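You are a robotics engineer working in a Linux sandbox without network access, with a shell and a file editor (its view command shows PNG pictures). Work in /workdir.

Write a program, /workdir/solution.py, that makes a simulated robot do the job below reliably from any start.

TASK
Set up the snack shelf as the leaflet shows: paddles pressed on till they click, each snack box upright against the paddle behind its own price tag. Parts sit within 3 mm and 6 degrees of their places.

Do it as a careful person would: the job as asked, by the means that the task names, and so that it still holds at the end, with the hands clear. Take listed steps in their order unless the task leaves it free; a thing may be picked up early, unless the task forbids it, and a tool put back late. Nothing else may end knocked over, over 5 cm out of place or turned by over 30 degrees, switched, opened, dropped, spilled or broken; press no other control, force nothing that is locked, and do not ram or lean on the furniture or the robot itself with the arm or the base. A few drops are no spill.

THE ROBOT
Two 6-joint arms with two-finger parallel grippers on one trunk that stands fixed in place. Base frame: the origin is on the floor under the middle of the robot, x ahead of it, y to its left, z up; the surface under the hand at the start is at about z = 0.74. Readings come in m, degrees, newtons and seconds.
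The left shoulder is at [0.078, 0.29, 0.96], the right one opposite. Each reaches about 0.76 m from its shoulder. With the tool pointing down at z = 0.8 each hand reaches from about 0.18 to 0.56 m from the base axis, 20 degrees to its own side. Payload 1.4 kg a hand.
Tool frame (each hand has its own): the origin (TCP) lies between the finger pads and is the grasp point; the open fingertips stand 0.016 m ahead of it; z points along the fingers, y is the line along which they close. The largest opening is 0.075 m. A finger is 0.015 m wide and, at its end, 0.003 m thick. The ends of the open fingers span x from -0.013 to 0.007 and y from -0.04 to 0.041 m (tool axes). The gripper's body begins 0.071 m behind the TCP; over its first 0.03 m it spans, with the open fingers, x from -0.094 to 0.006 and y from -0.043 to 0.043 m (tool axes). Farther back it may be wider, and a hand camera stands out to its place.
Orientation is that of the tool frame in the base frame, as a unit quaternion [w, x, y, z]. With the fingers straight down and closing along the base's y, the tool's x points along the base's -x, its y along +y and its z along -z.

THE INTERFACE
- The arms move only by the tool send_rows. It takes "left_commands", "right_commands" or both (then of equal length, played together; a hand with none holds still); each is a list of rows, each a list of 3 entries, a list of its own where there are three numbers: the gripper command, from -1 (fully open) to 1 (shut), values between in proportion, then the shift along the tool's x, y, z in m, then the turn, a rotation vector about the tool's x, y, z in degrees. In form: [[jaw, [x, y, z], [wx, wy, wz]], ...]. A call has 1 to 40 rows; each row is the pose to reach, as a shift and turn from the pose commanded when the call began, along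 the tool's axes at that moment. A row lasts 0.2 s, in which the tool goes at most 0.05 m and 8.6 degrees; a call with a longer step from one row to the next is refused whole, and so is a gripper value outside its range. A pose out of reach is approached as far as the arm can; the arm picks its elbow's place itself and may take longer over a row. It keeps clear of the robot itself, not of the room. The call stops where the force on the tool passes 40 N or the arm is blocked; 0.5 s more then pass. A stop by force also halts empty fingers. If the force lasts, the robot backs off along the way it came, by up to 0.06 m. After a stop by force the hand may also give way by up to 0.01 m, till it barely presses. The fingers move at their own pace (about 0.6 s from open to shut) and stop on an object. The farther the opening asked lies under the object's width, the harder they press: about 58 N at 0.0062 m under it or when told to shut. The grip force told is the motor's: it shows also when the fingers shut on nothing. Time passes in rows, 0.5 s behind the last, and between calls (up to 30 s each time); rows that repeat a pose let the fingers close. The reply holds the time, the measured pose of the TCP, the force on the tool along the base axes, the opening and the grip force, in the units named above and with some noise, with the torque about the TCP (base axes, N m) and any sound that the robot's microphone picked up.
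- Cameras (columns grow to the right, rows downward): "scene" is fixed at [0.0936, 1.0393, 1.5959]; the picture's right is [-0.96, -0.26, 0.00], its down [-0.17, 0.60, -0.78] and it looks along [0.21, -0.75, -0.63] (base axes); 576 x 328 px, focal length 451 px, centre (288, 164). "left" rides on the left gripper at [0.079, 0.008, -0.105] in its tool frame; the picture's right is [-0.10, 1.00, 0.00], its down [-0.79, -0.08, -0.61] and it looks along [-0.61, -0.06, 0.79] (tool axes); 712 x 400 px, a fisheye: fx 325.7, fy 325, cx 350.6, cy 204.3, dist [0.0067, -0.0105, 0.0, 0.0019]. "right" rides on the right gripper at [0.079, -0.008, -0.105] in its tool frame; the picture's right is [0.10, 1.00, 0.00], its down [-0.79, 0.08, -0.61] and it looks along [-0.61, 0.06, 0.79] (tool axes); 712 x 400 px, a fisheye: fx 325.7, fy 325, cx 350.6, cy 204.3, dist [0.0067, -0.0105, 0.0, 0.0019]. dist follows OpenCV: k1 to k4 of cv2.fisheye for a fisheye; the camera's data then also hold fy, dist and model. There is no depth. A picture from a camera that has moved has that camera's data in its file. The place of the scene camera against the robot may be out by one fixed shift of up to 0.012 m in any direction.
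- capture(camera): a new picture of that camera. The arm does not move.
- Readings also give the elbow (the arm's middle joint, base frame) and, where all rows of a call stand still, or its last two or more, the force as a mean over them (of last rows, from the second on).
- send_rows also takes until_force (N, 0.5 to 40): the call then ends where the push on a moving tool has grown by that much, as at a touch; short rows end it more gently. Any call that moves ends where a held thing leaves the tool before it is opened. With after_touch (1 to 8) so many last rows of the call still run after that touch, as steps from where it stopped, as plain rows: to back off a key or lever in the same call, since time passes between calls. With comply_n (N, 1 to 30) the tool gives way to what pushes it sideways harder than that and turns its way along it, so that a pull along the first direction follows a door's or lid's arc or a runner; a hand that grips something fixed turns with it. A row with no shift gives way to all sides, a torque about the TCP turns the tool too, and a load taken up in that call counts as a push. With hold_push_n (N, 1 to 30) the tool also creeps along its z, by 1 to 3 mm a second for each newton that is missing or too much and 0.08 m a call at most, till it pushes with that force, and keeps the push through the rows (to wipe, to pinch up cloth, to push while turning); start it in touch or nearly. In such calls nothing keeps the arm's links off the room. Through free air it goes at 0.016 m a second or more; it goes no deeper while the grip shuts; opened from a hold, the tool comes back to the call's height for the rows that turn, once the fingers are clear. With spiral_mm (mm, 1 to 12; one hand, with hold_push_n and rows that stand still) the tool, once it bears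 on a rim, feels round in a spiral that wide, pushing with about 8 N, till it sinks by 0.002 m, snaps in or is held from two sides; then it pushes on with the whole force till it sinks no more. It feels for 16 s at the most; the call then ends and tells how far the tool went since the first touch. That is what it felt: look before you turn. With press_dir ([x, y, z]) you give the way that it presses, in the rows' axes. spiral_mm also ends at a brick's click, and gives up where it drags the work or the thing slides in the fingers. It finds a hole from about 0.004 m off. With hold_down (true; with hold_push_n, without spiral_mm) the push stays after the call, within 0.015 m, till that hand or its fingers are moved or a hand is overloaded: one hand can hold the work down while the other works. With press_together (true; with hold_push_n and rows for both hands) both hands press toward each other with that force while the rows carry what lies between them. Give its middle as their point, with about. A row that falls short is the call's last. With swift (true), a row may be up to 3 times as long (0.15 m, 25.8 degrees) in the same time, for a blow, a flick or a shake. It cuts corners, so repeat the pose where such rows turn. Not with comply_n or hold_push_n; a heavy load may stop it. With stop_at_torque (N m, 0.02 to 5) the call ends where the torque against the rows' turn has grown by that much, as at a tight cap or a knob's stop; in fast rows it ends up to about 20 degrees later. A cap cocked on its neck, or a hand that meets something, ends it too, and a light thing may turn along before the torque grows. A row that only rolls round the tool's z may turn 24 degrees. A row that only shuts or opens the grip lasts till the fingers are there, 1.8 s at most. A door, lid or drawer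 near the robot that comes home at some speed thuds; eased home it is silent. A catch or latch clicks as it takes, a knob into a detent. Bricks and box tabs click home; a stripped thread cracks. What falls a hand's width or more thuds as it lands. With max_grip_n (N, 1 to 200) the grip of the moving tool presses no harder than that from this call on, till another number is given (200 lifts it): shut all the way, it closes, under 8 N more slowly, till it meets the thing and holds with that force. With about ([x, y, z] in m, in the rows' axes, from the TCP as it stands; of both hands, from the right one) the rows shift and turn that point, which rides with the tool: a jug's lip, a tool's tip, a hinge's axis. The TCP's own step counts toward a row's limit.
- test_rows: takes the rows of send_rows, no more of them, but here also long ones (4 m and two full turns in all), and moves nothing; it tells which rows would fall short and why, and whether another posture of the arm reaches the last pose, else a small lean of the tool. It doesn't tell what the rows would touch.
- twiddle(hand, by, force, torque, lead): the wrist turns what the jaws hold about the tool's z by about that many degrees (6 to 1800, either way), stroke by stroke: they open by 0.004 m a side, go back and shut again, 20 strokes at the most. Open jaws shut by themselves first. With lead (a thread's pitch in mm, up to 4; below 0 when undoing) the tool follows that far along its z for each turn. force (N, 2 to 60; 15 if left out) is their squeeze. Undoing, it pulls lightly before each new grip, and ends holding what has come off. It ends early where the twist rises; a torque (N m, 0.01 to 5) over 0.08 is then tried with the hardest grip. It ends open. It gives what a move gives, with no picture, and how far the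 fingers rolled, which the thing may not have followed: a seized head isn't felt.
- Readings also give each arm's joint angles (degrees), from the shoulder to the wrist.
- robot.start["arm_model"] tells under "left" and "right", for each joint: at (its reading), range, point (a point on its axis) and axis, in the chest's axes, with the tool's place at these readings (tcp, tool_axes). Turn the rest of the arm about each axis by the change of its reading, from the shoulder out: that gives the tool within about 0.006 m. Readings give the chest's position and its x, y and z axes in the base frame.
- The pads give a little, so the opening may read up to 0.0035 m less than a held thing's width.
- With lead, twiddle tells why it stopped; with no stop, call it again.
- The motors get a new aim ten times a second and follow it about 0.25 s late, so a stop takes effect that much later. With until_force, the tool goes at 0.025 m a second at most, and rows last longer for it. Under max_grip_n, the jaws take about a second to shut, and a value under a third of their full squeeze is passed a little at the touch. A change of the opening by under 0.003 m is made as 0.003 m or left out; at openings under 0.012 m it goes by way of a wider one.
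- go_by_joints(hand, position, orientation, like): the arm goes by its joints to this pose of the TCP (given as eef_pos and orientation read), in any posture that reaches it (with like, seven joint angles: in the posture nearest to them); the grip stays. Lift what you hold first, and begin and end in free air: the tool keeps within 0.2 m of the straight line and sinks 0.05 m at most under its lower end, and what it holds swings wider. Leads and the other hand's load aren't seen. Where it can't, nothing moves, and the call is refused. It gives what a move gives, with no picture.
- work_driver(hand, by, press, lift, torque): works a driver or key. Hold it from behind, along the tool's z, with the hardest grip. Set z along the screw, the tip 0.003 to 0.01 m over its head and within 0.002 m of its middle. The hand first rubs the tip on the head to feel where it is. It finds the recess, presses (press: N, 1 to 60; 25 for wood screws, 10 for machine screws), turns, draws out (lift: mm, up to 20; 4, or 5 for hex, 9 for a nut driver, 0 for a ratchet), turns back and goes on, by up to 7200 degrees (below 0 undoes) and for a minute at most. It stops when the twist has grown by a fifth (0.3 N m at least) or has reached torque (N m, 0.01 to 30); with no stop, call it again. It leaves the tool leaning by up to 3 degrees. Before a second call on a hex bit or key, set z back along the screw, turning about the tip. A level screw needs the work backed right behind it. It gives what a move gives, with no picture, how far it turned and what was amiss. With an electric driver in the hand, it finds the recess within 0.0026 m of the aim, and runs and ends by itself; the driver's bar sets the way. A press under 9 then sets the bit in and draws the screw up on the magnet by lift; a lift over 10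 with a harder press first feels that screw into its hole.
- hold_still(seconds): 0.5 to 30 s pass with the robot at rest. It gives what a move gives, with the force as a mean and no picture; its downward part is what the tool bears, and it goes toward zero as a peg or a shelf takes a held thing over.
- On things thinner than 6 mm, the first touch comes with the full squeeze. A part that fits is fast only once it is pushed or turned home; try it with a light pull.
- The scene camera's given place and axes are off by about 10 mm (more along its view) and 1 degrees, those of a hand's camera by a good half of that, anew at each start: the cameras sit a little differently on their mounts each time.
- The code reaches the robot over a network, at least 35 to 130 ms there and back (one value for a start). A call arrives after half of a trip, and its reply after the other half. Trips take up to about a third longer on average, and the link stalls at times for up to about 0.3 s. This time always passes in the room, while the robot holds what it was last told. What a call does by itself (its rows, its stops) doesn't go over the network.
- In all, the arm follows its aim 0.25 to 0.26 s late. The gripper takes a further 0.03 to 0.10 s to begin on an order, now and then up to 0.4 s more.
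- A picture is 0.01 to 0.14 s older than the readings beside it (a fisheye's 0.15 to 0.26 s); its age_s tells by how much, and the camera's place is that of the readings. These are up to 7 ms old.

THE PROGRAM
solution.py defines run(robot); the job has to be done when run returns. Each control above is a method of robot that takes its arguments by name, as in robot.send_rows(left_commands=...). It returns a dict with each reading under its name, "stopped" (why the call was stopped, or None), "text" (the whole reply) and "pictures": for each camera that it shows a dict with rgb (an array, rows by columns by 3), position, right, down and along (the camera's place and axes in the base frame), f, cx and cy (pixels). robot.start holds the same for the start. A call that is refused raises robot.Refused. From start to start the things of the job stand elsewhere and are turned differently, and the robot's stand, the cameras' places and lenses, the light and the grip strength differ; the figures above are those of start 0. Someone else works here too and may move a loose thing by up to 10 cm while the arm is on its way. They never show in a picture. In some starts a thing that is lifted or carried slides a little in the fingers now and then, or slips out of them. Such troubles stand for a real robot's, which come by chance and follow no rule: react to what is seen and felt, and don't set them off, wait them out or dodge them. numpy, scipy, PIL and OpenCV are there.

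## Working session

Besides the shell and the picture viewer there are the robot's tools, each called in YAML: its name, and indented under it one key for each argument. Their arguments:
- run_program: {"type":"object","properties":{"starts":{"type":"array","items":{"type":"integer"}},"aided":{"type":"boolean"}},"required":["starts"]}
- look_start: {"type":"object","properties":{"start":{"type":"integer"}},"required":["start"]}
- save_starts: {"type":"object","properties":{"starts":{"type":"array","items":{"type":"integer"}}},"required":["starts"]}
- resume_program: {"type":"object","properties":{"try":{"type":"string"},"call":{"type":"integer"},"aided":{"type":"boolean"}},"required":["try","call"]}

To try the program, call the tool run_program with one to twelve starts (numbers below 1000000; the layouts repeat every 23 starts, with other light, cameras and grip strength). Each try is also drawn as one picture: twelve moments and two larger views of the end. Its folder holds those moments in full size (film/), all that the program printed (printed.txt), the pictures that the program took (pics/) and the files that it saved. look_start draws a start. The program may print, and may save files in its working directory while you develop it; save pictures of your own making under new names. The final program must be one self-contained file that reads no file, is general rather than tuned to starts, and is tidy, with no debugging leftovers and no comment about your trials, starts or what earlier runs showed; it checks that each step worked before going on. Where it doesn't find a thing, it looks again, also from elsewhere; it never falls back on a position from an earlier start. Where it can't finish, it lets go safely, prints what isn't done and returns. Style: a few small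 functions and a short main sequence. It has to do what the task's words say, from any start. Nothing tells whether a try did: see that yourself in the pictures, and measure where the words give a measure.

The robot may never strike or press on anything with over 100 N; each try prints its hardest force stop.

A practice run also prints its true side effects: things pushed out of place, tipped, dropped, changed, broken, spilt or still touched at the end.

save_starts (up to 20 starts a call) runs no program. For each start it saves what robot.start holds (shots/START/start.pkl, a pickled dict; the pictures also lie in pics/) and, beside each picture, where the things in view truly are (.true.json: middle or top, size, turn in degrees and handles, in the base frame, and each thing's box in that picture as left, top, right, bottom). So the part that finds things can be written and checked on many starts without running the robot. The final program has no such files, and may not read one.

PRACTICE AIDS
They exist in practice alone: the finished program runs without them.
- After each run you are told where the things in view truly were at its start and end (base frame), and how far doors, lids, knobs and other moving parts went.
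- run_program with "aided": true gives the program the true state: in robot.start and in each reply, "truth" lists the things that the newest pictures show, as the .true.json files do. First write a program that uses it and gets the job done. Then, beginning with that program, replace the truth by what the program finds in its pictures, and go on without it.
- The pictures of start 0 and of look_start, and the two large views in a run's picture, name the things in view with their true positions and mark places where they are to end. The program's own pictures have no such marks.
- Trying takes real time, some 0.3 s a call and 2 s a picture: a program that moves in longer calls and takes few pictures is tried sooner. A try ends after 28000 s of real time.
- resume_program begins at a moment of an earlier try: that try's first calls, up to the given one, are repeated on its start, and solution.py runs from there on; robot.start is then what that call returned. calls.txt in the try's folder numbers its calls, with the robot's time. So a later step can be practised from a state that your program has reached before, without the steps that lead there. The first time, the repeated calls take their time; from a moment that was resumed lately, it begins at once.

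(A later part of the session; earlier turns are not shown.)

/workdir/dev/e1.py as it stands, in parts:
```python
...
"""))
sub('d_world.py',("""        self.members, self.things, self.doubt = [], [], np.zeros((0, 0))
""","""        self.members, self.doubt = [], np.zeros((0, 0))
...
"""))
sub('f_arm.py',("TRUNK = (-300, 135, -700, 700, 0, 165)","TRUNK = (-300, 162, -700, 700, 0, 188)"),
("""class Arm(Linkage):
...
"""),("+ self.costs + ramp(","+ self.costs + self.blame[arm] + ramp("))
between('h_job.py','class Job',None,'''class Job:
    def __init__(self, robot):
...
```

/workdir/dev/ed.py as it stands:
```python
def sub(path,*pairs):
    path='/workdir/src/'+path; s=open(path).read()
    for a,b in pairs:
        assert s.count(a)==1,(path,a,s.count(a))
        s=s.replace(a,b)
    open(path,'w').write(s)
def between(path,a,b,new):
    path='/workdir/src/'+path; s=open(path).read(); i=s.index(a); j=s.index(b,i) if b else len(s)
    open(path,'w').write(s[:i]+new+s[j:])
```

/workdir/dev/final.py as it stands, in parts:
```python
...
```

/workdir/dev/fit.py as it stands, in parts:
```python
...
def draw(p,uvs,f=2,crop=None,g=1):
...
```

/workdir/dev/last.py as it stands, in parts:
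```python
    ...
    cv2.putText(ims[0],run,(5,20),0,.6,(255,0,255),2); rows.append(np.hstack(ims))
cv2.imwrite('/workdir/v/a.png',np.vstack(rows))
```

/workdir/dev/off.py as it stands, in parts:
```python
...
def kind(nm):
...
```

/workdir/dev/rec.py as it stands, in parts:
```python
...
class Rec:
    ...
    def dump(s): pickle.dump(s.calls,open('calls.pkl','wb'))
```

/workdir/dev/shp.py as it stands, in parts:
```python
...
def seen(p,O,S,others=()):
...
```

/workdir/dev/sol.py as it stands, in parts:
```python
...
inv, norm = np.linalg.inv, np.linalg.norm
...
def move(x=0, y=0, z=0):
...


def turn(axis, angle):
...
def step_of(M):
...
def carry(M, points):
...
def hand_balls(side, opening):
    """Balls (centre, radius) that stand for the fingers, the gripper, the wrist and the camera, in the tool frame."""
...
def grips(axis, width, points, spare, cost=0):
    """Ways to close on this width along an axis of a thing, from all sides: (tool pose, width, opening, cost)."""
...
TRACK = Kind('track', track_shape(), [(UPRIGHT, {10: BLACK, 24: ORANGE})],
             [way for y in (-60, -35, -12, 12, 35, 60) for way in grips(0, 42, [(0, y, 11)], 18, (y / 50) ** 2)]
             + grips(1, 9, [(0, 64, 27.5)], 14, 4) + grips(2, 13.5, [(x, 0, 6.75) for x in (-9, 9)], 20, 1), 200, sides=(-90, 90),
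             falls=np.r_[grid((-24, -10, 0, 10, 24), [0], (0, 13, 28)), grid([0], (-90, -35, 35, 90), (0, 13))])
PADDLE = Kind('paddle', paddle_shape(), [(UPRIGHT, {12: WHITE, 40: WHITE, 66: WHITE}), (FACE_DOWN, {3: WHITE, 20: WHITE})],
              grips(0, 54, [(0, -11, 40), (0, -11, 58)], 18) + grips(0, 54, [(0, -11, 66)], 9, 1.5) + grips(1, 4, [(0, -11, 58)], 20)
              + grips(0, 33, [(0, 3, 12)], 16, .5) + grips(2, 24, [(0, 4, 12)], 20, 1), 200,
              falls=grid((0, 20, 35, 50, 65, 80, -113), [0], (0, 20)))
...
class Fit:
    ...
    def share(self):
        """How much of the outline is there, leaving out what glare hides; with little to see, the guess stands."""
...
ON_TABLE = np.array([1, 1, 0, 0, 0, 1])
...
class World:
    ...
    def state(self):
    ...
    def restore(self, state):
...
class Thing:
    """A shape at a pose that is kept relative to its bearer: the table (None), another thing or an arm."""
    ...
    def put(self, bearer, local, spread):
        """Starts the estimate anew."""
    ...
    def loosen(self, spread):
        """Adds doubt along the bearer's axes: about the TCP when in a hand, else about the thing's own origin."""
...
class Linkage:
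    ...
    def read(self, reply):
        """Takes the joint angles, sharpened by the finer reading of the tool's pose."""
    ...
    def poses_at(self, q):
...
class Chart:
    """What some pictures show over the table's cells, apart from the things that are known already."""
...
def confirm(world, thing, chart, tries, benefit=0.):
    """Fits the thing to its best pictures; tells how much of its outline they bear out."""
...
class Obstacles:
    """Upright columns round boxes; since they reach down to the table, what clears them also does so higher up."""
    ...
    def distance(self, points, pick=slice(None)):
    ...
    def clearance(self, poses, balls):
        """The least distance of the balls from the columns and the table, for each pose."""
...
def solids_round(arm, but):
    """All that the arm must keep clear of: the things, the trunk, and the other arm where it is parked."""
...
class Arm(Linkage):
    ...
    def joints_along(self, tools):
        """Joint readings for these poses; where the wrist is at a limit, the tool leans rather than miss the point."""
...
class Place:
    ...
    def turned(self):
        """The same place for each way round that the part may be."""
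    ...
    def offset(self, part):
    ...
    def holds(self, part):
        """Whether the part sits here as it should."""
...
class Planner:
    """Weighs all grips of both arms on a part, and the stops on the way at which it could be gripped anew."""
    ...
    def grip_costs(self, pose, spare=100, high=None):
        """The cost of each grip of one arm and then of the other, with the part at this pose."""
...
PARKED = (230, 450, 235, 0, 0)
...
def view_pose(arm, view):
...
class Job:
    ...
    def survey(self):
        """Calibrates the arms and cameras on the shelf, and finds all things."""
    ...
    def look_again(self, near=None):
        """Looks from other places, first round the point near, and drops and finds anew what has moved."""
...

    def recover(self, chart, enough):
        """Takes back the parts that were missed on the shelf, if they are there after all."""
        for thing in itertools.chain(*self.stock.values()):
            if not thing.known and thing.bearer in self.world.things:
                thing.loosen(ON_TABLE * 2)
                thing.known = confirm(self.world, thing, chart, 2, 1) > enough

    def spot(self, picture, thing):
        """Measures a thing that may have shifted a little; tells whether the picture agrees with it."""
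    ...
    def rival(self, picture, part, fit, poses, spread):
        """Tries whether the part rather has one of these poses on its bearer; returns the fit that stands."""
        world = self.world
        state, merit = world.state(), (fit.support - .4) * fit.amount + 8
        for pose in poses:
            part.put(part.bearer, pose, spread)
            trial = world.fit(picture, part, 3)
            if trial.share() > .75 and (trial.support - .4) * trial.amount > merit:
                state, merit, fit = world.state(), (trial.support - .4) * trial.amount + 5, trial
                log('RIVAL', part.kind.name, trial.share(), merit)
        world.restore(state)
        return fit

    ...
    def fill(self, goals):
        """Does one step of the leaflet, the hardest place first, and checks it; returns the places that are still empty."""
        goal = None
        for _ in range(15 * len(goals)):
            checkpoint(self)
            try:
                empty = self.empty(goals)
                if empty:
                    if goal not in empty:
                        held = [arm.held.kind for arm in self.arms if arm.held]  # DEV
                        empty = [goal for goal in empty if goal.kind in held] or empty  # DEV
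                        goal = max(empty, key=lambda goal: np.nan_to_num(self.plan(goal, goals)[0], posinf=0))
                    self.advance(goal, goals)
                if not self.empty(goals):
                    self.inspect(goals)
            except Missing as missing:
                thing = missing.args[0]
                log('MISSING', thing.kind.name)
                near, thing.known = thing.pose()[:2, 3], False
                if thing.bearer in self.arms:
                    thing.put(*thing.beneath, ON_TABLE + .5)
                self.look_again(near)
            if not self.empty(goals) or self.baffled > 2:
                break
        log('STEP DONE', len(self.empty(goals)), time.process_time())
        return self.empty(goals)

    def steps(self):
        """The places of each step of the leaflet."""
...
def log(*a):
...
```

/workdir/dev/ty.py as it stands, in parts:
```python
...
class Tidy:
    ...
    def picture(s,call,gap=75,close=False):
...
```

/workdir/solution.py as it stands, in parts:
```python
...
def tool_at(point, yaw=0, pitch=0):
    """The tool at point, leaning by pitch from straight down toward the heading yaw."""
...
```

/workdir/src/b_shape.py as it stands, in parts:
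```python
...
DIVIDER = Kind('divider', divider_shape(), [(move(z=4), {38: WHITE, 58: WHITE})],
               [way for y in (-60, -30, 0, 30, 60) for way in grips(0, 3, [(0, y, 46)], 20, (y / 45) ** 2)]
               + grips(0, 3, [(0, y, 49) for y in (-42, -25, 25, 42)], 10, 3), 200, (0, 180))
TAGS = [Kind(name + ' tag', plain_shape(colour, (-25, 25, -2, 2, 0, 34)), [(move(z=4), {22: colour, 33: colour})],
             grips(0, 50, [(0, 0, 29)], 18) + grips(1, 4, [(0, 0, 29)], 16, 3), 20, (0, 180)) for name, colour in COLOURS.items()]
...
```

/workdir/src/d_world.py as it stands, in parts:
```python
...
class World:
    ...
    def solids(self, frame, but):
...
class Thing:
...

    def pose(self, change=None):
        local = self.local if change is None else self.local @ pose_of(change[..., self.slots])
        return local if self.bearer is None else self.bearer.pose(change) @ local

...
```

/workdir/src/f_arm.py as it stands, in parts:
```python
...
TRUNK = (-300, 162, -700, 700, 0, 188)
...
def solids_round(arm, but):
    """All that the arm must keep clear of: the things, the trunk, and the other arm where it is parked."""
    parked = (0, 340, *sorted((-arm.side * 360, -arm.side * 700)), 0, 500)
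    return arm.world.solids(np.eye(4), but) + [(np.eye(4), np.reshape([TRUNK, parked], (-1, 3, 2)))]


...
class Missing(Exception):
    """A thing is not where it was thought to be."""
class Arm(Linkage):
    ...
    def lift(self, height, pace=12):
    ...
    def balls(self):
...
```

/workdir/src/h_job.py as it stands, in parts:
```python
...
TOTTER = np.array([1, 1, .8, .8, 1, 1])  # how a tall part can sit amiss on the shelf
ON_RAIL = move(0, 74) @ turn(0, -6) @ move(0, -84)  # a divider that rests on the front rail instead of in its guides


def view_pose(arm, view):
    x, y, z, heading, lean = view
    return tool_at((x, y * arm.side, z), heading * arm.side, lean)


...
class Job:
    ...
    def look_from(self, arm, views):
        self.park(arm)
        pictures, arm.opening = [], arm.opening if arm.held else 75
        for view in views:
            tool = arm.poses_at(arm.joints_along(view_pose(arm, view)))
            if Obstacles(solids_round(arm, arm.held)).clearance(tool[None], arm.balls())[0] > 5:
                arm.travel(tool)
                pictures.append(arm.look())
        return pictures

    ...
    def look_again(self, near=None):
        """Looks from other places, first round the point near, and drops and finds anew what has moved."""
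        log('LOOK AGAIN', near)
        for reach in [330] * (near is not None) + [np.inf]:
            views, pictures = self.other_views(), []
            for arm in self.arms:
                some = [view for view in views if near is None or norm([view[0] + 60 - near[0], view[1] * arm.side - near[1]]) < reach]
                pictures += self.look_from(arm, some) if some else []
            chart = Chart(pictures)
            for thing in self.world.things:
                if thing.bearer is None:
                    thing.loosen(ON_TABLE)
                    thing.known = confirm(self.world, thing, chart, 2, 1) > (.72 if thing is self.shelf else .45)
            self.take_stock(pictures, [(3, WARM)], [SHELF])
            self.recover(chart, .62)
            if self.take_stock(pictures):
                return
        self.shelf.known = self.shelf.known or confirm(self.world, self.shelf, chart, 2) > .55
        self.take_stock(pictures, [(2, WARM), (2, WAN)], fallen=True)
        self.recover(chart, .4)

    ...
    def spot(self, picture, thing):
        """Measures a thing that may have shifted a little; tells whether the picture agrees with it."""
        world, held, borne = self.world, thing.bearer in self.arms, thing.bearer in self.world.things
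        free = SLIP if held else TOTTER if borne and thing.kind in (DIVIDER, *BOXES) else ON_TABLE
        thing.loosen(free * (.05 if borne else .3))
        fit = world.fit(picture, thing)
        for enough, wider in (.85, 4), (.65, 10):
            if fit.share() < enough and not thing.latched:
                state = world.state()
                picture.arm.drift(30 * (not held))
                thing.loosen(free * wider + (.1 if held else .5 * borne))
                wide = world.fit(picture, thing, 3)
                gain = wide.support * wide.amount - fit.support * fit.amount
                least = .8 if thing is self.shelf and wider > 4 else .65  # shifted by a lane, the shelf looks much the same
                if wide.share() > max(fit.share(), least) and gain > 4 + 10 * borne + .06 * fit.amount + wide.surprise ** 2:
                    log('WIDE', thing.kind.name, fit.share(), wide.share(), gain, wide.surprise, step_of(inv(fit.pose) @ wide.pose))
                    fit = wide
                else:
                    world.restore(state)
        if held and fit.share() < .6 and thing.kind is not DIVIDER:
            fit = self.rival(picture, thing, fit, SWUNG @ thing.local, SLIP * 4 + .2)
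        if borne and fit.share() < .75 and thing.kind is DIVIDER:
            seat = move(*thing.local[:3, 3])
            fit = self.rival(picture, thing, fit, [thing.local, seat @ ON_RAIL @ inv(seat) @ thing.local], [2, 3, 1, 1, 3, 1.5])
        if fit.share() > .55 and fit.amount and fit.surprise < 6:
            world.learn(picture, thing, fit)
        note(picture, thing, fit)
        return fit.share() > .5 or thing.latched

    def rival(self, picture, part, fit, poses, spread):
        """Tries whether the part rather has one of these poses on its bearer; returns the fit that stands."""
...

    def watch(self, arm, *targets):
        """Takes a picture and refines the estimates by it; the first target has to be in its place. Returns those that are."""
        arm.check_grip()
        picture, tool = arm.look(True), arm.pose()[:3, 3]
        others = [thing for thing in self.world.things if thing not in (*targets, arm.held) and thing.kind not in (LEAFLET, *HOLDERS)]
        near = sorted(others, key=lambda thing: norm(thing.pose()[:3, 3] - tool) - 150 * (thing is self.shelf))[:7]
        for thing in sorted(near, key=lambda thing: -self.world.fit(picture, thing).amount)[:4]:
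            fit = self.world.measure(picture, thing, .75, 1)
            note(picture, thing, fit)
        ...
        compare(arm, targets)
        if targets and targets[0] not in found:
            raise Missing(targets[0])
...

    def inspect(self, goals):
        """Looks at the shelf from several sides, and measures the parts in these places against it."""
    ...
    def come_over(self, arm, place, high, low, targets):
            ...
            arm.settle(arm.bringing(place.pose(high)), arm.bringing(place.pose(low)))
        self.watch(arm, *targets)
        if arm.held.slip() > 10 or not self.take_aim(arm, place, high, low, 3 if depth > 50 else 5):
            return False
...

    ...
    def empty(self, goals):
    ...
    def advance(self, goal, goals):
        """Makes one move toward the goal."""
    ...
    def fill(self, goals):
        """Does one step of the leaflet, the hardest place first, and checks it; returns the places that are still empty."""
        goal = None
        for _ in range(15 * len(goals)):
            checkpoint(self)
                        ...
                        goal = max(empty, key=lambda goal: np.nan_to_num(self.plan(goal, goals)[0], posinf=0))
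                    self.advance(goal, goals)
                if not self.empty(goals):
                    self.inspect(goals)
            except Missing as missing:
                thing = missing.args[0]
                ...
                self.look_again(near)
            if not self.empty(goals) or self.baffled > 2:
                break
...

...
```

```bash
cd /workdir
cat > /tmp/e.py <<'EOF'
from ed import *
sub('d_world.py',
('''    def pose(self, change=None):
        local = self.local if change is None''','''    def in_the_room(self):
        """Whether it has a pose to keep clear of; a thing that is missed may well be where it was last seen."""
        return self.known or self.local[:3, 3].any() and not isinstance(self.bearer, Linkage)

    def pose(self, change=None):
        local = self.local if change is None'''))
sub('f_arm.py',
('''    return arm.world.solids(np.eye(4), but) + [(np.eye(4), np.reshape([TRUNK, parked], (-1, 3, 2)))]''',
'''    things = [thing for thing in arm.world.members[2:] if thing is not but and thing.in_the_room()]
    return [(thing.pose(), thing.shape.boxes) for thing in things] + [(np.eye(4), np.reshape([TRUNK, parked], (-1, 3, 2)))]'''))
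sub('h_job.py',
('''ON_RAIL = move(0, 74) @ turn(0, -6) @ move(0, -84)  # a divider that rests on the front rail instead of in its guides
''','''# How a part can rest on the front rail instead of in its seat: a divider with its nose, a tag with either corner.
ON_RAIL = {DIVIDER: [move(0, 74) @ turn(0, -6) @ move(0, -84)],
           **dict.fromkeys(TAGS, [move(-21 * side) @ turn(1, -14 * side) @ move(25 * side) for side in (-1, 1)])}
'''),
('''arm.balls())[0] > 5:''','''arm.balls())[0] > (20 if arm.held else 5):'''),
('''        if borne and fit.share() < .75 and thing.kind is DIVIDER:
            seat = move(*thing.local[:3, 3])
            fit = self.rival(picture, thing, fit, [thing.local, seat @ ON_RAIL @ inv(seat) @ thing.local], [2, 3, 1, 1, 3, 1.5])
''','''        if borne and fit.share() < .75 and thing.kind in ON_RAIL:
            seat = move(*thing.local[:3, 3])
            poses = [thing.local, *(seat @ ON_RAIL[thing.kind] @ inv(seat) @ thing.local)]
            fit = self.rival(picture, thing, fit, poses, [2, 3, 1, 1, 3, 1.5])
'''),
('''    def watch(self, arm, *targets):
        """Takes a picture and refines the estimates by it; the first target has to be in its place. Returns those that are."""
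''','''    def watch(self, arm, *targets, strict=True):
        """Takes a picture, refines the estimates by it and returns the targets that are in their place; if strict, the first must be."""
'''),
('''        if targets and targets[0] not in found:''','''        if strict and targets and targets[0] not in found:'''),
('''            self.watch(arm, *targets)
            log('  seen\'''','''            self.watch(arm, *targets, strict=False)
            log('  seen\''''),
('''        log('LOOK AGAIN', near)
''','''        log('LOOK AGAIN', near)
        for arm in self.arms:
            if arm.held:
                arm.lift(max(100 - arm.held.pose()[2, 3], 5), 8)
'''),
('''        goal = None
        for _ in range(15 * len(goals)):''','''        goal, checked = None, False
        for _ in range(15 * len(goals)):'''),
('''                    self.advance(goal, goals)
                if not self.empty(goals):
                    self.inspect(goals)
''','''                    checked = False
                    self.advance(goal, goals)
                if not self.empty(goals):
                    checked = True
                    self.inspect(goals)
'''),
('''            if not self.empty(goals) or self.baffled > 2:''','''            if checked and not self.empty(goals) or self.baffled > 2:'''))
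EOF
dev/py /tmp/e.py; cat dev/py; cat dev/off.py | head -30; cat dev/build.py; grep -n "def shelf_shape" -A32 src/b_shape.py
```

```text
#!/bin/bash
cd /workdir/dev; OMP_NUM_THREADS=1 PYTHONPATH=/workdir/dev:$PYTHONPATH python3 "$@"
"""offline helpers"""
import build
from sol import *
import sol, pickle, time, sv
from vw import grid as sheet
np.set_printoptions(precision=1,suppress=True,linewidth=190)
LYING=move(0,37.5,13)@turn(0,90)
def truepose(t):
    M=move(t['centre'][0]*1e3,t['centre'][1]*1e3,round(t['foot_top_z'][0]*1e3-740))@turn(2,t['yaw'])
    return M@LYING if t['tilt']>45 and 'paddle' in t['name'] else M
def load(n):
    w=World(); st=pickle.load(open(f'/workdir/shots/{n}/start.pkl','rb')); arms={h:Linkage(w,h,st) for h in SIDE}; P=[]; tr={}
    for l in sv.pics(n):
        a=arms[l[1]]; a.q,a.aim,a.gap=l[3:6]
        for t in l[7]: tr[(t['name'],tuple(np.round(t['centre'],2)))]=t
        if l[2]=='survey': P.append(Picture(a,l[6]))
    return w,arms,P,[(t['name'],truepose(t)) for t in tr.values()]
def draw(p,fits,f=1.5,crop=None,g=1):
    im=cv2.resize((255*(p.rgb/255.)**g).astype(np.uint8),None,fx=f,fy=f,interpolation=cv2.INTER_CUBIC)
    for F in fits:
        if not hasattr(F,'matched'): continue
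        for u,m in zip(p.project(carry(F.pose,F.edge[0])),F.matched): cv2.circle(im,tuple(np.round((u+.5)*f*16-8).astype(int).tolist()),12,(0,255,0) if m else (255,0,0),-1,cv2.LINE_AA,4)
    return im if crop is None else im[int(crop[1]*f):int(crop[3]*f),int(crop[0]*f):int(crop[2]*f)]
KINDS={k.name:k for k in [SHELF,RACK,BLOCK,TRACK,PADDLE,DIVIDER]+TAGS+BOXES}
def kind(nm):
    if nm=='tag block': return nm
    for k in('track','paddle','divider','shelf'):
        if nm.endswith(k): return k
    for k in('tag','box'):
        if nm.endswith(k): return nm.split()[0]+' '+k
import glob,sys,os
src=''.join(open(f).read() for f in sorted(glob.glob('/workdir/src/[a-z]_*.py')))+open('/workdir/dev/tail.py').read()
if not os.path.exists('/workdir/dev/sol.py') or open('/workdir/dev/sol.py').read()!=src: open('/workdir/dev/sol.py','w').write(src)
if __name__=='__main__': open('/workdir/solution.py','w').write("import sys; sys.path.insert(0,'/workdir/dev')\nimport sol\nfrom sol import *\n"+open(sys.argv[1]).read())
78:def shelf_shape():
79-    boxes = [(-136.85, 136.85, *rest) for rest in [(-94, 93.8, 2.4, 12.5), (-94, -79.8, 2.4, 30), (89.6, 93.8, 2.4, 70)]]
80-    boxes += [(-136.85, -133.8, -79.8, 89.6, 2.4, 39.9), (133.8, 136.85, -79.8, 89.6, 2.4, 39.9)]
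81-    edges = [edge for box in boxes for edge in block(box, NONE)]
82-    for x, rest in itertools.product(GUIDES, [(82.7, 89.6, 12.5, 49), (-79.8, -72.4, 12.5, 33.4)]):
83-        boxes.append((x - 5.22, x + 5.22, *rest))
84-        edges += [edge for edge in block(boxes[-1], DARK, rounding=0) if edge[0][0] == edge[1][0]]
85-    for x in LANES:
86-        edges += mark(rect(x - 25.64, x + 25.64, -89.53, -84.53), 30, DARK)  # the tag's slot
87-        edges += mark(rect(x - 12.1, x + 12.1, 11.9, 26.9), -94, LIGHT, 1, -1)  # the lane's label
88-        for y in -57, 35:  # the pins
89-            edges += prism(arc(x, y, 4.2, range(0, 360, 45)), 12.5, 15, NONE, rounding=0)
90-    return Shape(boxes, edges)
91-
92-
93-def track_shape():
94-    body, tongue = (-21, 21, -80, 80, 0, 13.5), (-10.3, 10.3, 59.5, 69, 12.5, 30)
95-    edges = block(body, DARK, rounding=.6) + block(tongue, ORANGE, rounding=1)
96-    for y in -62.2, 30.4:  # the holes
97-        edges += mark(arc(0, y, 4.9, range(0, 360, 36)), 13.5, DARK)
98-    for x in 10.75, -13.27:  # the stripes
99-        edges += mark(rect(x, x + 2.52, -78, 50.6), 13.5, LIGHT)
100-    return Shape([body, tongue], edges)
101-
102-
103-def paddle_shape():
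104-    plate, socket = (-27, 27, -13, -8.7, 0, 75), (-16.5, 16.5, -9.7, 13, 0, 24)
105-    return Shape([plate, socket], block(plate, WHITE, rounding=1) + block(socket, WHITE, crease=.5, rounding=1))
106-
107-
108-def divider_shape():
109-    outline = [(-84, 0), (84, 0)] + arc(70, 48, 14, (0, 30, 60, 90)) + arc(-70, 48, 14, (90, 120, 150, 180))
110-    return Shape([(-1.5, 1.5, -84, 84, 0, 54), (-1.5, 1.5, -76, 76, 0, 62)], prism(outline, -1.5, 1.5, WHITE, 0))
```

```bash
cd /workdir; cat > /tmp/e.py <<'EOF'
from ed import *
sub('h_job.py',
('''                thing = missing.args[0]
                log('MISSING', thing.kind.name)
                near, thing.known = thing.pose()[:2, 3], False
                if thing.bearer in self.arms:
                    thing.put(*thing.beneath, ON_TABLE + .5)
                self.look_again(near)
''','''                self.search(*missing.args)
'''),
('''    def recover(self, chart, enough):''','''    def search(self, thing):
        """Looks for a thing that is not where it was thought to be, and for any that slips from the hand meanwhile."""
        log('MISSING', thing.kind.name)
        near, thing.known = thing.pose()[:2, 3], False
        if thing.bearer in self.arms:
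            thing.put(*thing.beneath, ON_TABLE + .5)
        try:
            self.look_again(near)
        except Missing as missing:
            self.search(*missing.args)

    def recover(self, chart, enough):'''))
EOF
dev/py /tmp/e.py
cat > /tmp/t.py <<'EOF'
from ty import *
import sol
sol.log=lambda *a: None
T=Tidy('053_start218'); P=T.survey(True); job=T.job; S=job.steps(); w=job.world
print([ (t.kind.name) for ts in job.stock.values() for t in ts if not t.known])
for goals,kinds in zip(S[:4],[[TRACK]*3,[PADDLE]*3,[DIVIDER]*2,TAGS]):
    used=[]
    for g in goals:
        t=[t for t in job.stock[g.kind] if t not in used][0]; used.append(t); t.put(g.bearer,g.local,np.ones(6)*.35); t.known=True
pickle.dump(0,open('/tmp/x','wb'))
sol.log=lambda *a: print('      ',*a) if a[0] in('WIDE','RIVAL') else None
yel,red,grn=[job.stock[k][0] for k in TAGS]; grn.known=False
ims=[]
for c in (427,429,478,480,535,538,545,548,550,556,560,570,573,576):
    p=T.picture(c,50 if c>=570 else 4,True); red.known=c>=560; yel.known=c>520
    f=w.fit(p,job.shelf); ok=job.spot(p,job.shelf); g=w.fit(p,job.shelf); print(c,'shelf %.2f %.0f -> %.2f'%(f.share(),f.amount,g.share()),ok)
    if c in(556,573,576): ims.append(draw(p,[g],1.2,(100,0,600,330)))
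st=w.state()
for c in (579,581,588,590,624,626,637,643):
    p=T.picture(c,50 if 585<c<600 else 75,True); job.spot(p,job.shelf)
    for t,g in zip((yel,red),S[3]):
        s2=w.state(); f=w.fit(p,t); ok=job.spot(p,t); h=w.fit(p,t); print(c,t.kind.name,'%.2f %.0f -> %.2f'%(f.share(),f.amount,h.share()),ok,g.offset(t),g.holds(t)); 
        if t is red and c in(579,581,590): ims.append(draw(p,[h],1.2,(100,0,600,330)))
        w.restore(s2)
ps=[T.picture(c) for c in T.files if 622<=c<=647]; ch=Chart(ps); grn.known=True
for t in yel,red,grn:
    s2=w.state(); t.loosen(ON_TABLE*2); print(t.kind.name,confirm(w,t,ch,2,1)); w.restore(s2)
cv2.imwrite('/workdir/v/a.png',np.vstack([np.hstack(ims[:3]),np.hstack(ims[3:])])[:,:,::-1])
EOF
time dev/py /tmp/t.py
```

```text
[]
427 shelf 0.87 297 -> 0.87 True
429 shelf 0.93 215 -> 0.92 True
478 shelf 0.88 297 -> 0.88 True
480 shelf 0.89 216 -> 0.89 True
535 shelf 0.94 153 -> 0.92 True
538 shelf 0.81 147 -> 0.82 True
545 shelf 0.82 159 -> 0.83 True
       WIDE shelf 0.795098078377879 0.8829575343284587 14.737999000491158 1.240388003980263 [-1.3  0.  -0.2  0.1 -0.2 -0.2]
548 shelf 0.80 152 -> 0.88 True
550 shelf 0.75 136 -> 0.75 True
556 shelf 0.82 156 -> 0.84 True
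560 shelf 0.77 168 -> 0.78 True
570 shelf 0.75 169 -> 0.76 True
573 shelf 0.69 163 -> 0.74 True
576 shelf 0.64 157 -> 0.69 True
579 yellow tag 0.96 13 -> 0.96 True [-0.   0.1  0.  -0.   0.  -0. ] True
579 red tag 0.68 16 -> 0.66 True [ 0.   0.1  0.  -0.1  0.   0. ] True
581 yellow tag 0.98 16 -> 0.98 True [-0.  0.  0. -0. -0. -0.] True
       RIVAL red tag 0.9823967044839883 17.66311654396268
581 red tag 0.67 20 -> 1.00 True [  4.5   0.5   5.8   0.1 -14.1   0.2] False
588 yellow tag 0.67 14 -> 0.65 True [ 0. -0. -0. -0.  0. -0.] True
588 red tag 0.71 17 -> 0.71 True [ 0.  0. -0. -0. -0. -0.] True
       WIDE shelf 0.603721168209715 0.7602942331125391 19.9444832115897 0.7579768955795609 [ 0.3  3.6  0.3  0.1  0.  -0. ]
590 yellow tag 0.92 17 -> 0.92 True [-0.   0.1 -0.  -0.1 -0.  -0. ] True
       RIVAL red tag 0.9402193665848046 17.4033474707974
590 red tag 0.69 21 -> 0.98 True [  4.    0.1   5.9  -0.1 -14.7   0.4] False
624 yellow tag 0.96 13 -> 0.94 True [-0.  0.  0. -0. -0.  0.] True
624 red tag 0.66 16 -> 0.68 True [ 0.   0.1  0.  -0.   0.   0. ] True
626 yellow tag 0.94 16 -> 0.94 True [-0. -0.  0.  0.  0. -0.] True
626 red tag 0.83 19 -> 0.83 True [ 0.  0. -0.  0.  0.  0.] True
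637 yellow tag 0.73 14 -> 0.73 True [ 0. -0. -0. -0. -0. -0.] True
637 red tag 0.72 17 -> 0.73 True [ 0.  -0.1  0.   0.   0.   0. ] True
643 yellow tag 1.00 0 -> 1.00 True [ 0.  0.  0. -0. -0. -0.] True
643 red tag 0.74 15 -> 0.74 True [-0.  0. -0. -0. -0. -0.] True
yellow tag 0.8490203561548658
red tag 0.6397884591968259
green tag 0.614124268088048
real	0m56.325s
user	0m55.762s
sys	0m0.427s
```

View /workdir/v/a.png

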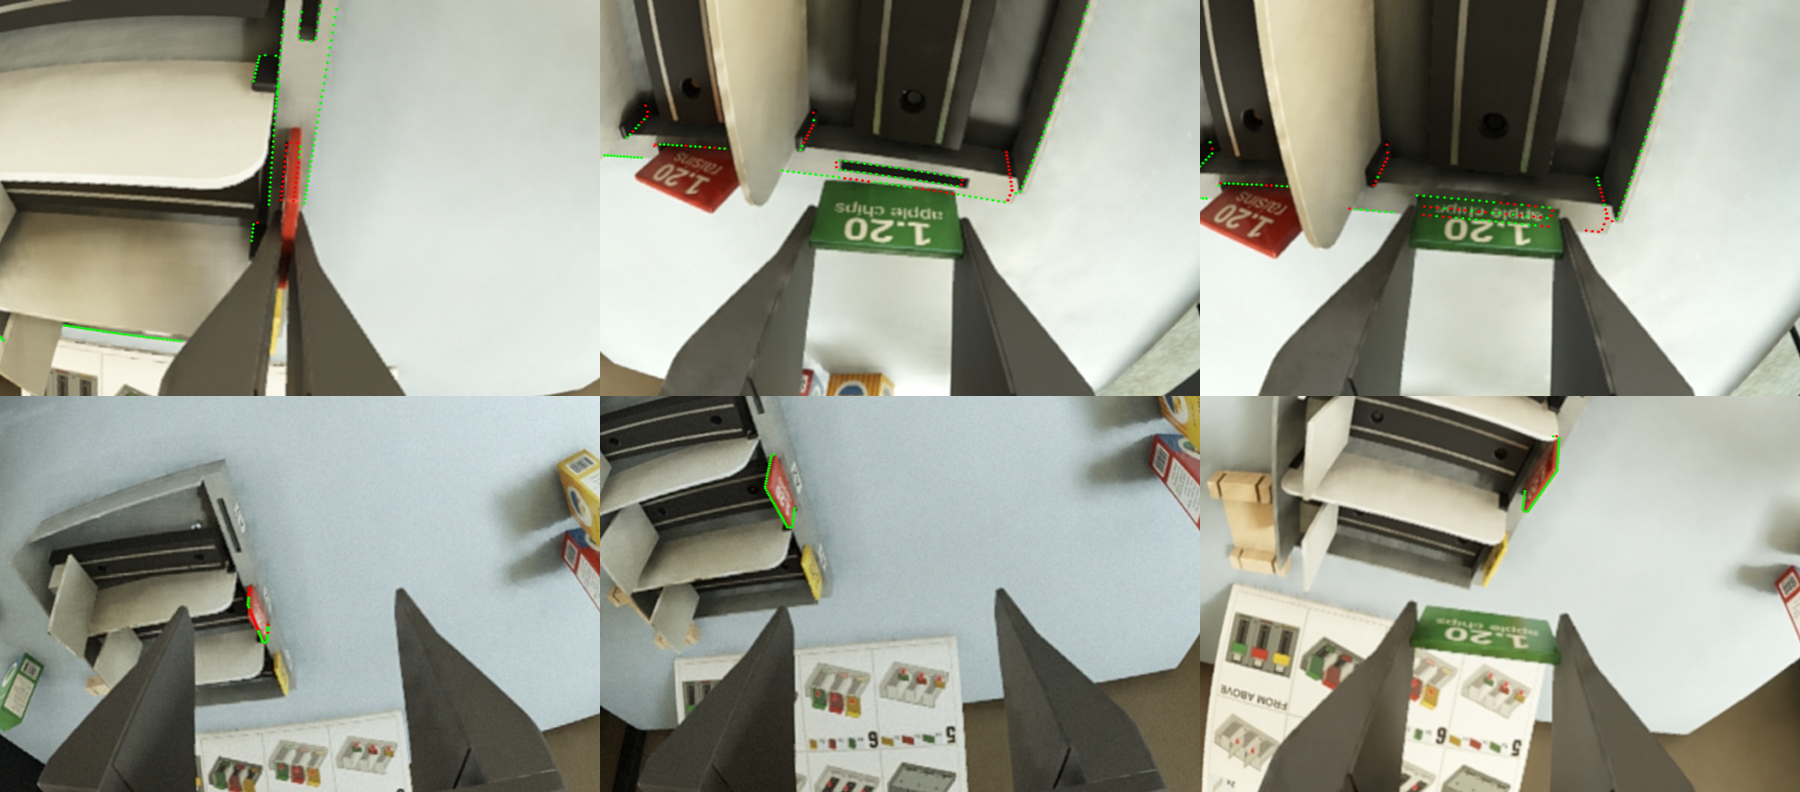

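```bash
cd /workdir; cat > /tmp/e.py <<'EOF'
from ed import *
sub('h_job.py',('''(fit.support - .4) * fit.amount + 8''','''(fit.support - .4) * fit.amount + min(8, 2 + fit.amount / 5)'''))
EOF
dev/py /tmp/e.py
cat > /tmp/t.py <<'EOF'
from ty import *
import sol,sys
sol.log=lambda *a: None
for run,step,k in (('053_start218',3,2),('053_start219',4,2)):
    T=Tidy(run); P=T.survey(True); job=T.job; S=job.steps(); w=job.world
    for i,goals in enumerate(S[:step+1]):
        used=[]
        for j,g in enumerate(goals):
            if (i,j)==(step,k): continue
            t=[t for t in job.stock[g.kind] if t not in used][0]; used.append(t); t.put(g.bearer,g.local,np.ones(6)*.35); t.known=True
    goal=S[step][k]; part=job.stock[goal.kind][0]
    pl=Planner(job.arms,part,[],[]); 
    place=min(goal.turned(),key=lambda p:pl.grip_costs(p.pose(),3,p.pose(goal.ways[0][0])).min()); c=pl.grip_costs(place.pose(),3,place.pose(goal.ways[0][0])); n=len(pl.grips)
    arm=job.arms[c.argmin()//n]; grip=pl.grips[c.argmin()%n]
    for a in job.arms: a.q=a.aim=a.joints_along(view_pose(a,PARKED))
    for old in (True,False):
        st=w.state(); arm.q=arm.aim=arm.joints_along(place.pose()@grip); arm.gap=arm.opening=pl.widths[c.argmin()%n]; arm.held=part; part.put(arm,inv(grip),np.ones(6)*.3)
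        true=Obstacles(solids_round(arm,part)); paths=[]
        def follow(a,path,free=False,pace=0):
            qs=np.concatenate([np.linspace(p,q,20) for p,q in zip([a.q,*path],path)])
            if a is arm:
                P_=a.poses_at(qs); cl=true.clearance(P_,a.balls()); side=norm(P_[:,:2,3]-P_[0,:2,3],axis=1); paths.append(cl[side>4].min() if (side>4).any() else np.nan)
            a.q=a.aim=path[-1]; return True
        class Done(Exception): pass
        def chart(*a): raise Done
        Arm.follow=follow; Arm.look=lambda *a: None; keep=sol.Chart,Thing.in_the_room,Arm.lift; sol.Chart=chart
        if old: Thing.in_the_room=Thing.located; Arm.lift=lambda *a: None
        try: job.search(job.shelf)
        except Done: pass
        sol.Chart,Thing.in_the_room,Arm.lift=keep; print(run,arm.name,'old' if old else 'new','least clearance on each move',np.array(paths)); w.restore(st)
EOF
time dev/py /tmp/t.py
```

```text
053_start218 right old least clearance on each move [ -1.9  67.1  89.5 103.8 104.5  87.6  94.6  96. ]
053_start218 right new least clearance on each move [  nan  31.2  66.2  78.2 105.4 101.1  85.8 104.7 108.3]
053_start219 right old least clearance on each move [-10.9  -6.9  28.6  24.3  24.6   6.9  49.4  51.2]
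053_start219 right new least clearance on each move [  nan -10.8  -7.6  61.6  25.7  58.   59.6]
real	1m37.073s
user	1m36.417s
sys	0m0.525s
```

```bash
cd /workdir; sed -i "s/for run,step,k in (('053_start218',3,2),('053_start219',4,2)):/for run,step,k in (('053_start219',4,2),):/; s/for old in (True,False):/for old in (False,):/" /tmp/t.py; python3 - <<'EOF'
s=open('/tmp/t.py').read()
s=s.replace("            a.q=a.aim=path[-1]; return True","""                i=cl.argmin(); pts=carry(P_[i],a.balls()[:,:3]); d=true.distance(pts)-a.balls()[:,3:]; b,o=np.unravel_index(d.argmin(),d.shape); print(i,len(cl),cl[i].round(1),'tcp',P_[i,:3,3],'pt',pts[b],'ball',b,len(pts),'obst',o,d.shape[1],true.tops[o])
            a.q=a.aim=path[-1]; return True""")
s=s.replace("    for a in job.arms: a.q=","    print(step_of(grip),len(hand_balls(1,50)))\n    for a in job.arms: a.q=")
open('/tmp/t.py','w').write(s)
EOF
dev/py /tmp/t.py; grep -n "def hand_balls" -A16 src/*.py
```

```text
[ -3.3   0.   94.6   0.  142.5   0. ] 137
0 200 -0.1 tcp [570.7 -72.6 120.3] pt [584.9 -50.2  25.7] ball 164 189 obst 24 45 25.785765109717246
136 140 -10.8 tcp [ 231. -450.  235.] pt [ 150.9 -468.1  177.2] ball 137 189 obst 43 45 188.0
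0 60 -10.7 tcp [ 230. -450.  235.] pt [ 149.9 -468.   177.3] ball 137 189 obst 43 45 188.0
69 140 28.6 tcp [339.8 -91.  227.5] pt [ 336.8 -111.   132.5] ball 157 189 obst 18 45 121.36950604899741
59 60 24.3 tcp [393.8 -56.3 215.8] pt [380.2 -79.7 121.8] ball 140 189 obst 18 45 121.36950604899741
0 80 24.3 tcp [393.8 -56.3 215.8] pt [380.2 -79.7 121.8] ball 140 189 obst 18 45 121.36950604899741
0 280 29.0 tcp [476.4 -32.4 233.4] pt [497.8 -47.2 135.2] ball 141 189 obst 19 45 121.09406725523574
59 60 49.4 tcp [ 409.4 -258.9  202.7] pt [ 407.  -243.1  101.7] ball 154 189 obst 27 45 52.33044127286841
0 100 49.4 tcp [ 409.4 -258.9  202.7] pt [ 407.  -243.1  101.7] ball 154 189 obst 27 45 52.33044127286841
053_start219 right new least clearance on each move [  nan -10.8  -6.9  28.6  24.3  24.6  36.8  49.4  51.2]
src/a_geo.py:119:def hand_balls(side, opening):
src/a_geo.py-120-    """Balls (centre, radius) that stand for the fingers, the gripper, the wrist and the camera, in the tool frame."""
src/a_geo.py-121-    edges = np.array([[(7, 0, 13), (7, 0, -57)], [(7, 3, 13), (7, 8, -14)], [(7, 9, -17), (7, 24, -57)], [(-4, 0, 13), (-47, 0, -33)],
src/a_geo.py-122-                      [(-4, 3, 13), (-47, 12, -33)], [(2, 0, 13), (-30, 0, -57)], [(-47, 5, -33), (-88, 8, -57)]])
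src/a_geo.py-123-    along = np.array([0, .08, .18, .3, .45, .62, .8, 1])[:, None, None]
src/a_geo.py-124-    finger = np.pad((edges[:, 0] + along * (edges[:, 1] - edges[:, 0])).reshape(-1, 3) + [0, opening / 2, 0], ((0, 0), (0, 1)))
src/a_geo.py-125-    body = grid((-82, -63, -44, -25, -6), (-31, -10, 10, 31), [-70], [13])
src/a_geo.py-126-    others = [(-44, 0, -105, 36), (-44, 0, -166, 70), (85, 8 * side, -114, 18), (55, 4 * side, -110, 10), (25, 0, -105, 12)]
src/a_geo.py-127-    return np.vstack([finger, finger * [1, -1, 1, 1], body, others])
```

```bash
cd /workdir; cat > /tmp/e.py <<'EOF'
from ed import *
sub('h_job.py',('''    x, y, z, heading, lean = view
    return tool_at((x, y * arm.side, z), heading * arm.side, lean)''','''    """The tool's pose for a view; a hand with a part in it stays farther from the trunk."""
    x, y, z, heading, lean = view
    return tool_at((max(x, 280) if arm.held else x, y * arm.side, z), heading * arm.side, lean)'''))
EOF
dev/py /tmp/e.py; dev/py /tmp/t.py | tail -1; dev/py final.py; awk 'length>140' solution.py; cp solution.py keep/solution_054.py; rm -rf keep/src_054; cp -r src keep/src_054; diff keep/solution_053.py solution.py
```

```text
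053_start219 right new least clearance on each move [ nan  7.7 38.9 28.6 24.3 24.6 36.8 49.4 51.2]
1664 lines
595a596,599
>     def in_the_room(self):
>         """Whether it has a pose to keep clear of; a thing that is missed may well be where it was last seen."""
>         return self.known or self.local[:3, 3].any() and not isinstance(self.bearer, Linkage)
> 
888c892,893
<     return arm.world.solids(np.eye(4), but) + [(np.eye(4), np.reshape([TRUNK, parked], (-1, 3, 2)))]
---
>     things = [thing for thing in arm.world.members[2:] if thing is not but and thing.in_the_room()]
>     return [(thing.pose(), thing.shape.boxes) for thing in things] + [(np.eye(4), np.reshape([TRUNK, parked], (-1, 3, 2)))]
1225c1230,1232
< ON_RAIL = move(0, 74) @ turn(0, -6) @ move(0, -84)  # a divider that rests on the front rail instead of in its guides
---
> # How a part can rest on the front rail instead of in its seat: a divider with its nose, a tag with either corner.
> ON_RAIL = {DIVIDER: [move(0, 74) @ turn(0, -6) @ move(0, -84)],
>            **dict.fromkeys(TAGS, [move(-21 * side) @ turn(1, -14 * side) @ move(25 * side) for side in (-1, 1)])}
1228a1236
>     """The tool's pose for a view; a hand with a part in it stays farther from the trunk."""
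1230c1238
<     return tool_at((x, y * arm.side, z), heading * arm.side, lean)
---
>     return tool_at((max(x, 280) if arm.held else x, y * arm.side, z), heading * arm.side, lean)
1287c1295
<             if Obstacles(solids_round(arm, arm.held)).clearance(tool[None], arm.balls())[0] > 5:
---
>             if Obstacles(solids_round(arm, arm.held)).clearance(tool[None], arm.balls())[0] > (20 if arm.held else 5):
1330a1339,1341
>         for arm in self.arms:
>             if arm.held:
>                 arm.lift(max(100 - arm.held.pose()[2, 3], 5), 8)
1348a1360,1369
>     def search(self, thing):
>         """Looks for a thing that is not where it was thought to be, and for any that slips from the hand meanwhile."""
>         near, thing.known = thing.pose()[:2, 3], False
>         if thing.bearer in self.arms:
>             thing.put(*thing.beneath, ON_TABLE + .5)
>         try:
>             self.look_again(near)
>         except Missing as missing:
>             self.search(*missing.args)
> 
1376c1397
<         if borne and fit.share() < .75 and thing.kind is DIVIDER:
---
>         if borne and fit.share() < .75 and thing.kind in ON_RAIL:
1378c1399,1400
<             fit = self.rival(picture, thing, fit, [thing.local, seat @ ON_RAIL @ inv(seat) @ thing.local], [2, 3, 1, 1, 3, 1.5])
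---
>             poses = [thing.local, *(seat @ ON_RAIL[thing.kind] @ inv(seat) @ thing.local)]
>             fit = self.rival(picture, thing, fit, poses, [2, 3, 1, 1, 3, 1.5])
1386c1408
<         state, merit = world.state(), (fit.support - .4) * fit.amount + 8
---
>         state, merit = world.state(), (fit.support - .4) * fit.amount + min(8, 2 + fit.amount / 5)
1395,1396c1417,1418
<     def watch(self, arm, *targets):
<         """Takes a picture and refines the estimates by it; the first target has to be in its place. Returns those that are."""
---
>     def watch(self, arm, *targets, strict=True):
>         """Takes a picture, refines the estimates by it and returns the targets that are in their place; if strict, the first must be."""
1406c1428
<         if targets and targets[0] not in found:
---
>         if strict and targets and targets[0] not in found:
1519c1541
<             self.watch(arm, *targets)
---
>             self.watch(arm, *targets, strict=False)
1600c1622
<         goal = None
---
>         goal, checked = None, False
1606a1629
>                     checked = False
1608a1632
>                     checked = True
1611,1616c1635,1636
<                 thing = missing.args[0]
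<                 near, thing.known = thing.pose()[:2, 3], False
<                 if thing.bearer in self.arms:
<                     thing.put(*thing.beneath, ON_TABLE + .5)
<                 self.look_again(near)
<             if not self.empty(goals) or self.baffled > 2:
---
>                 self.search(*missing.args)
>             if checked and not self.empty(goals) or self.baffled > 2:
```

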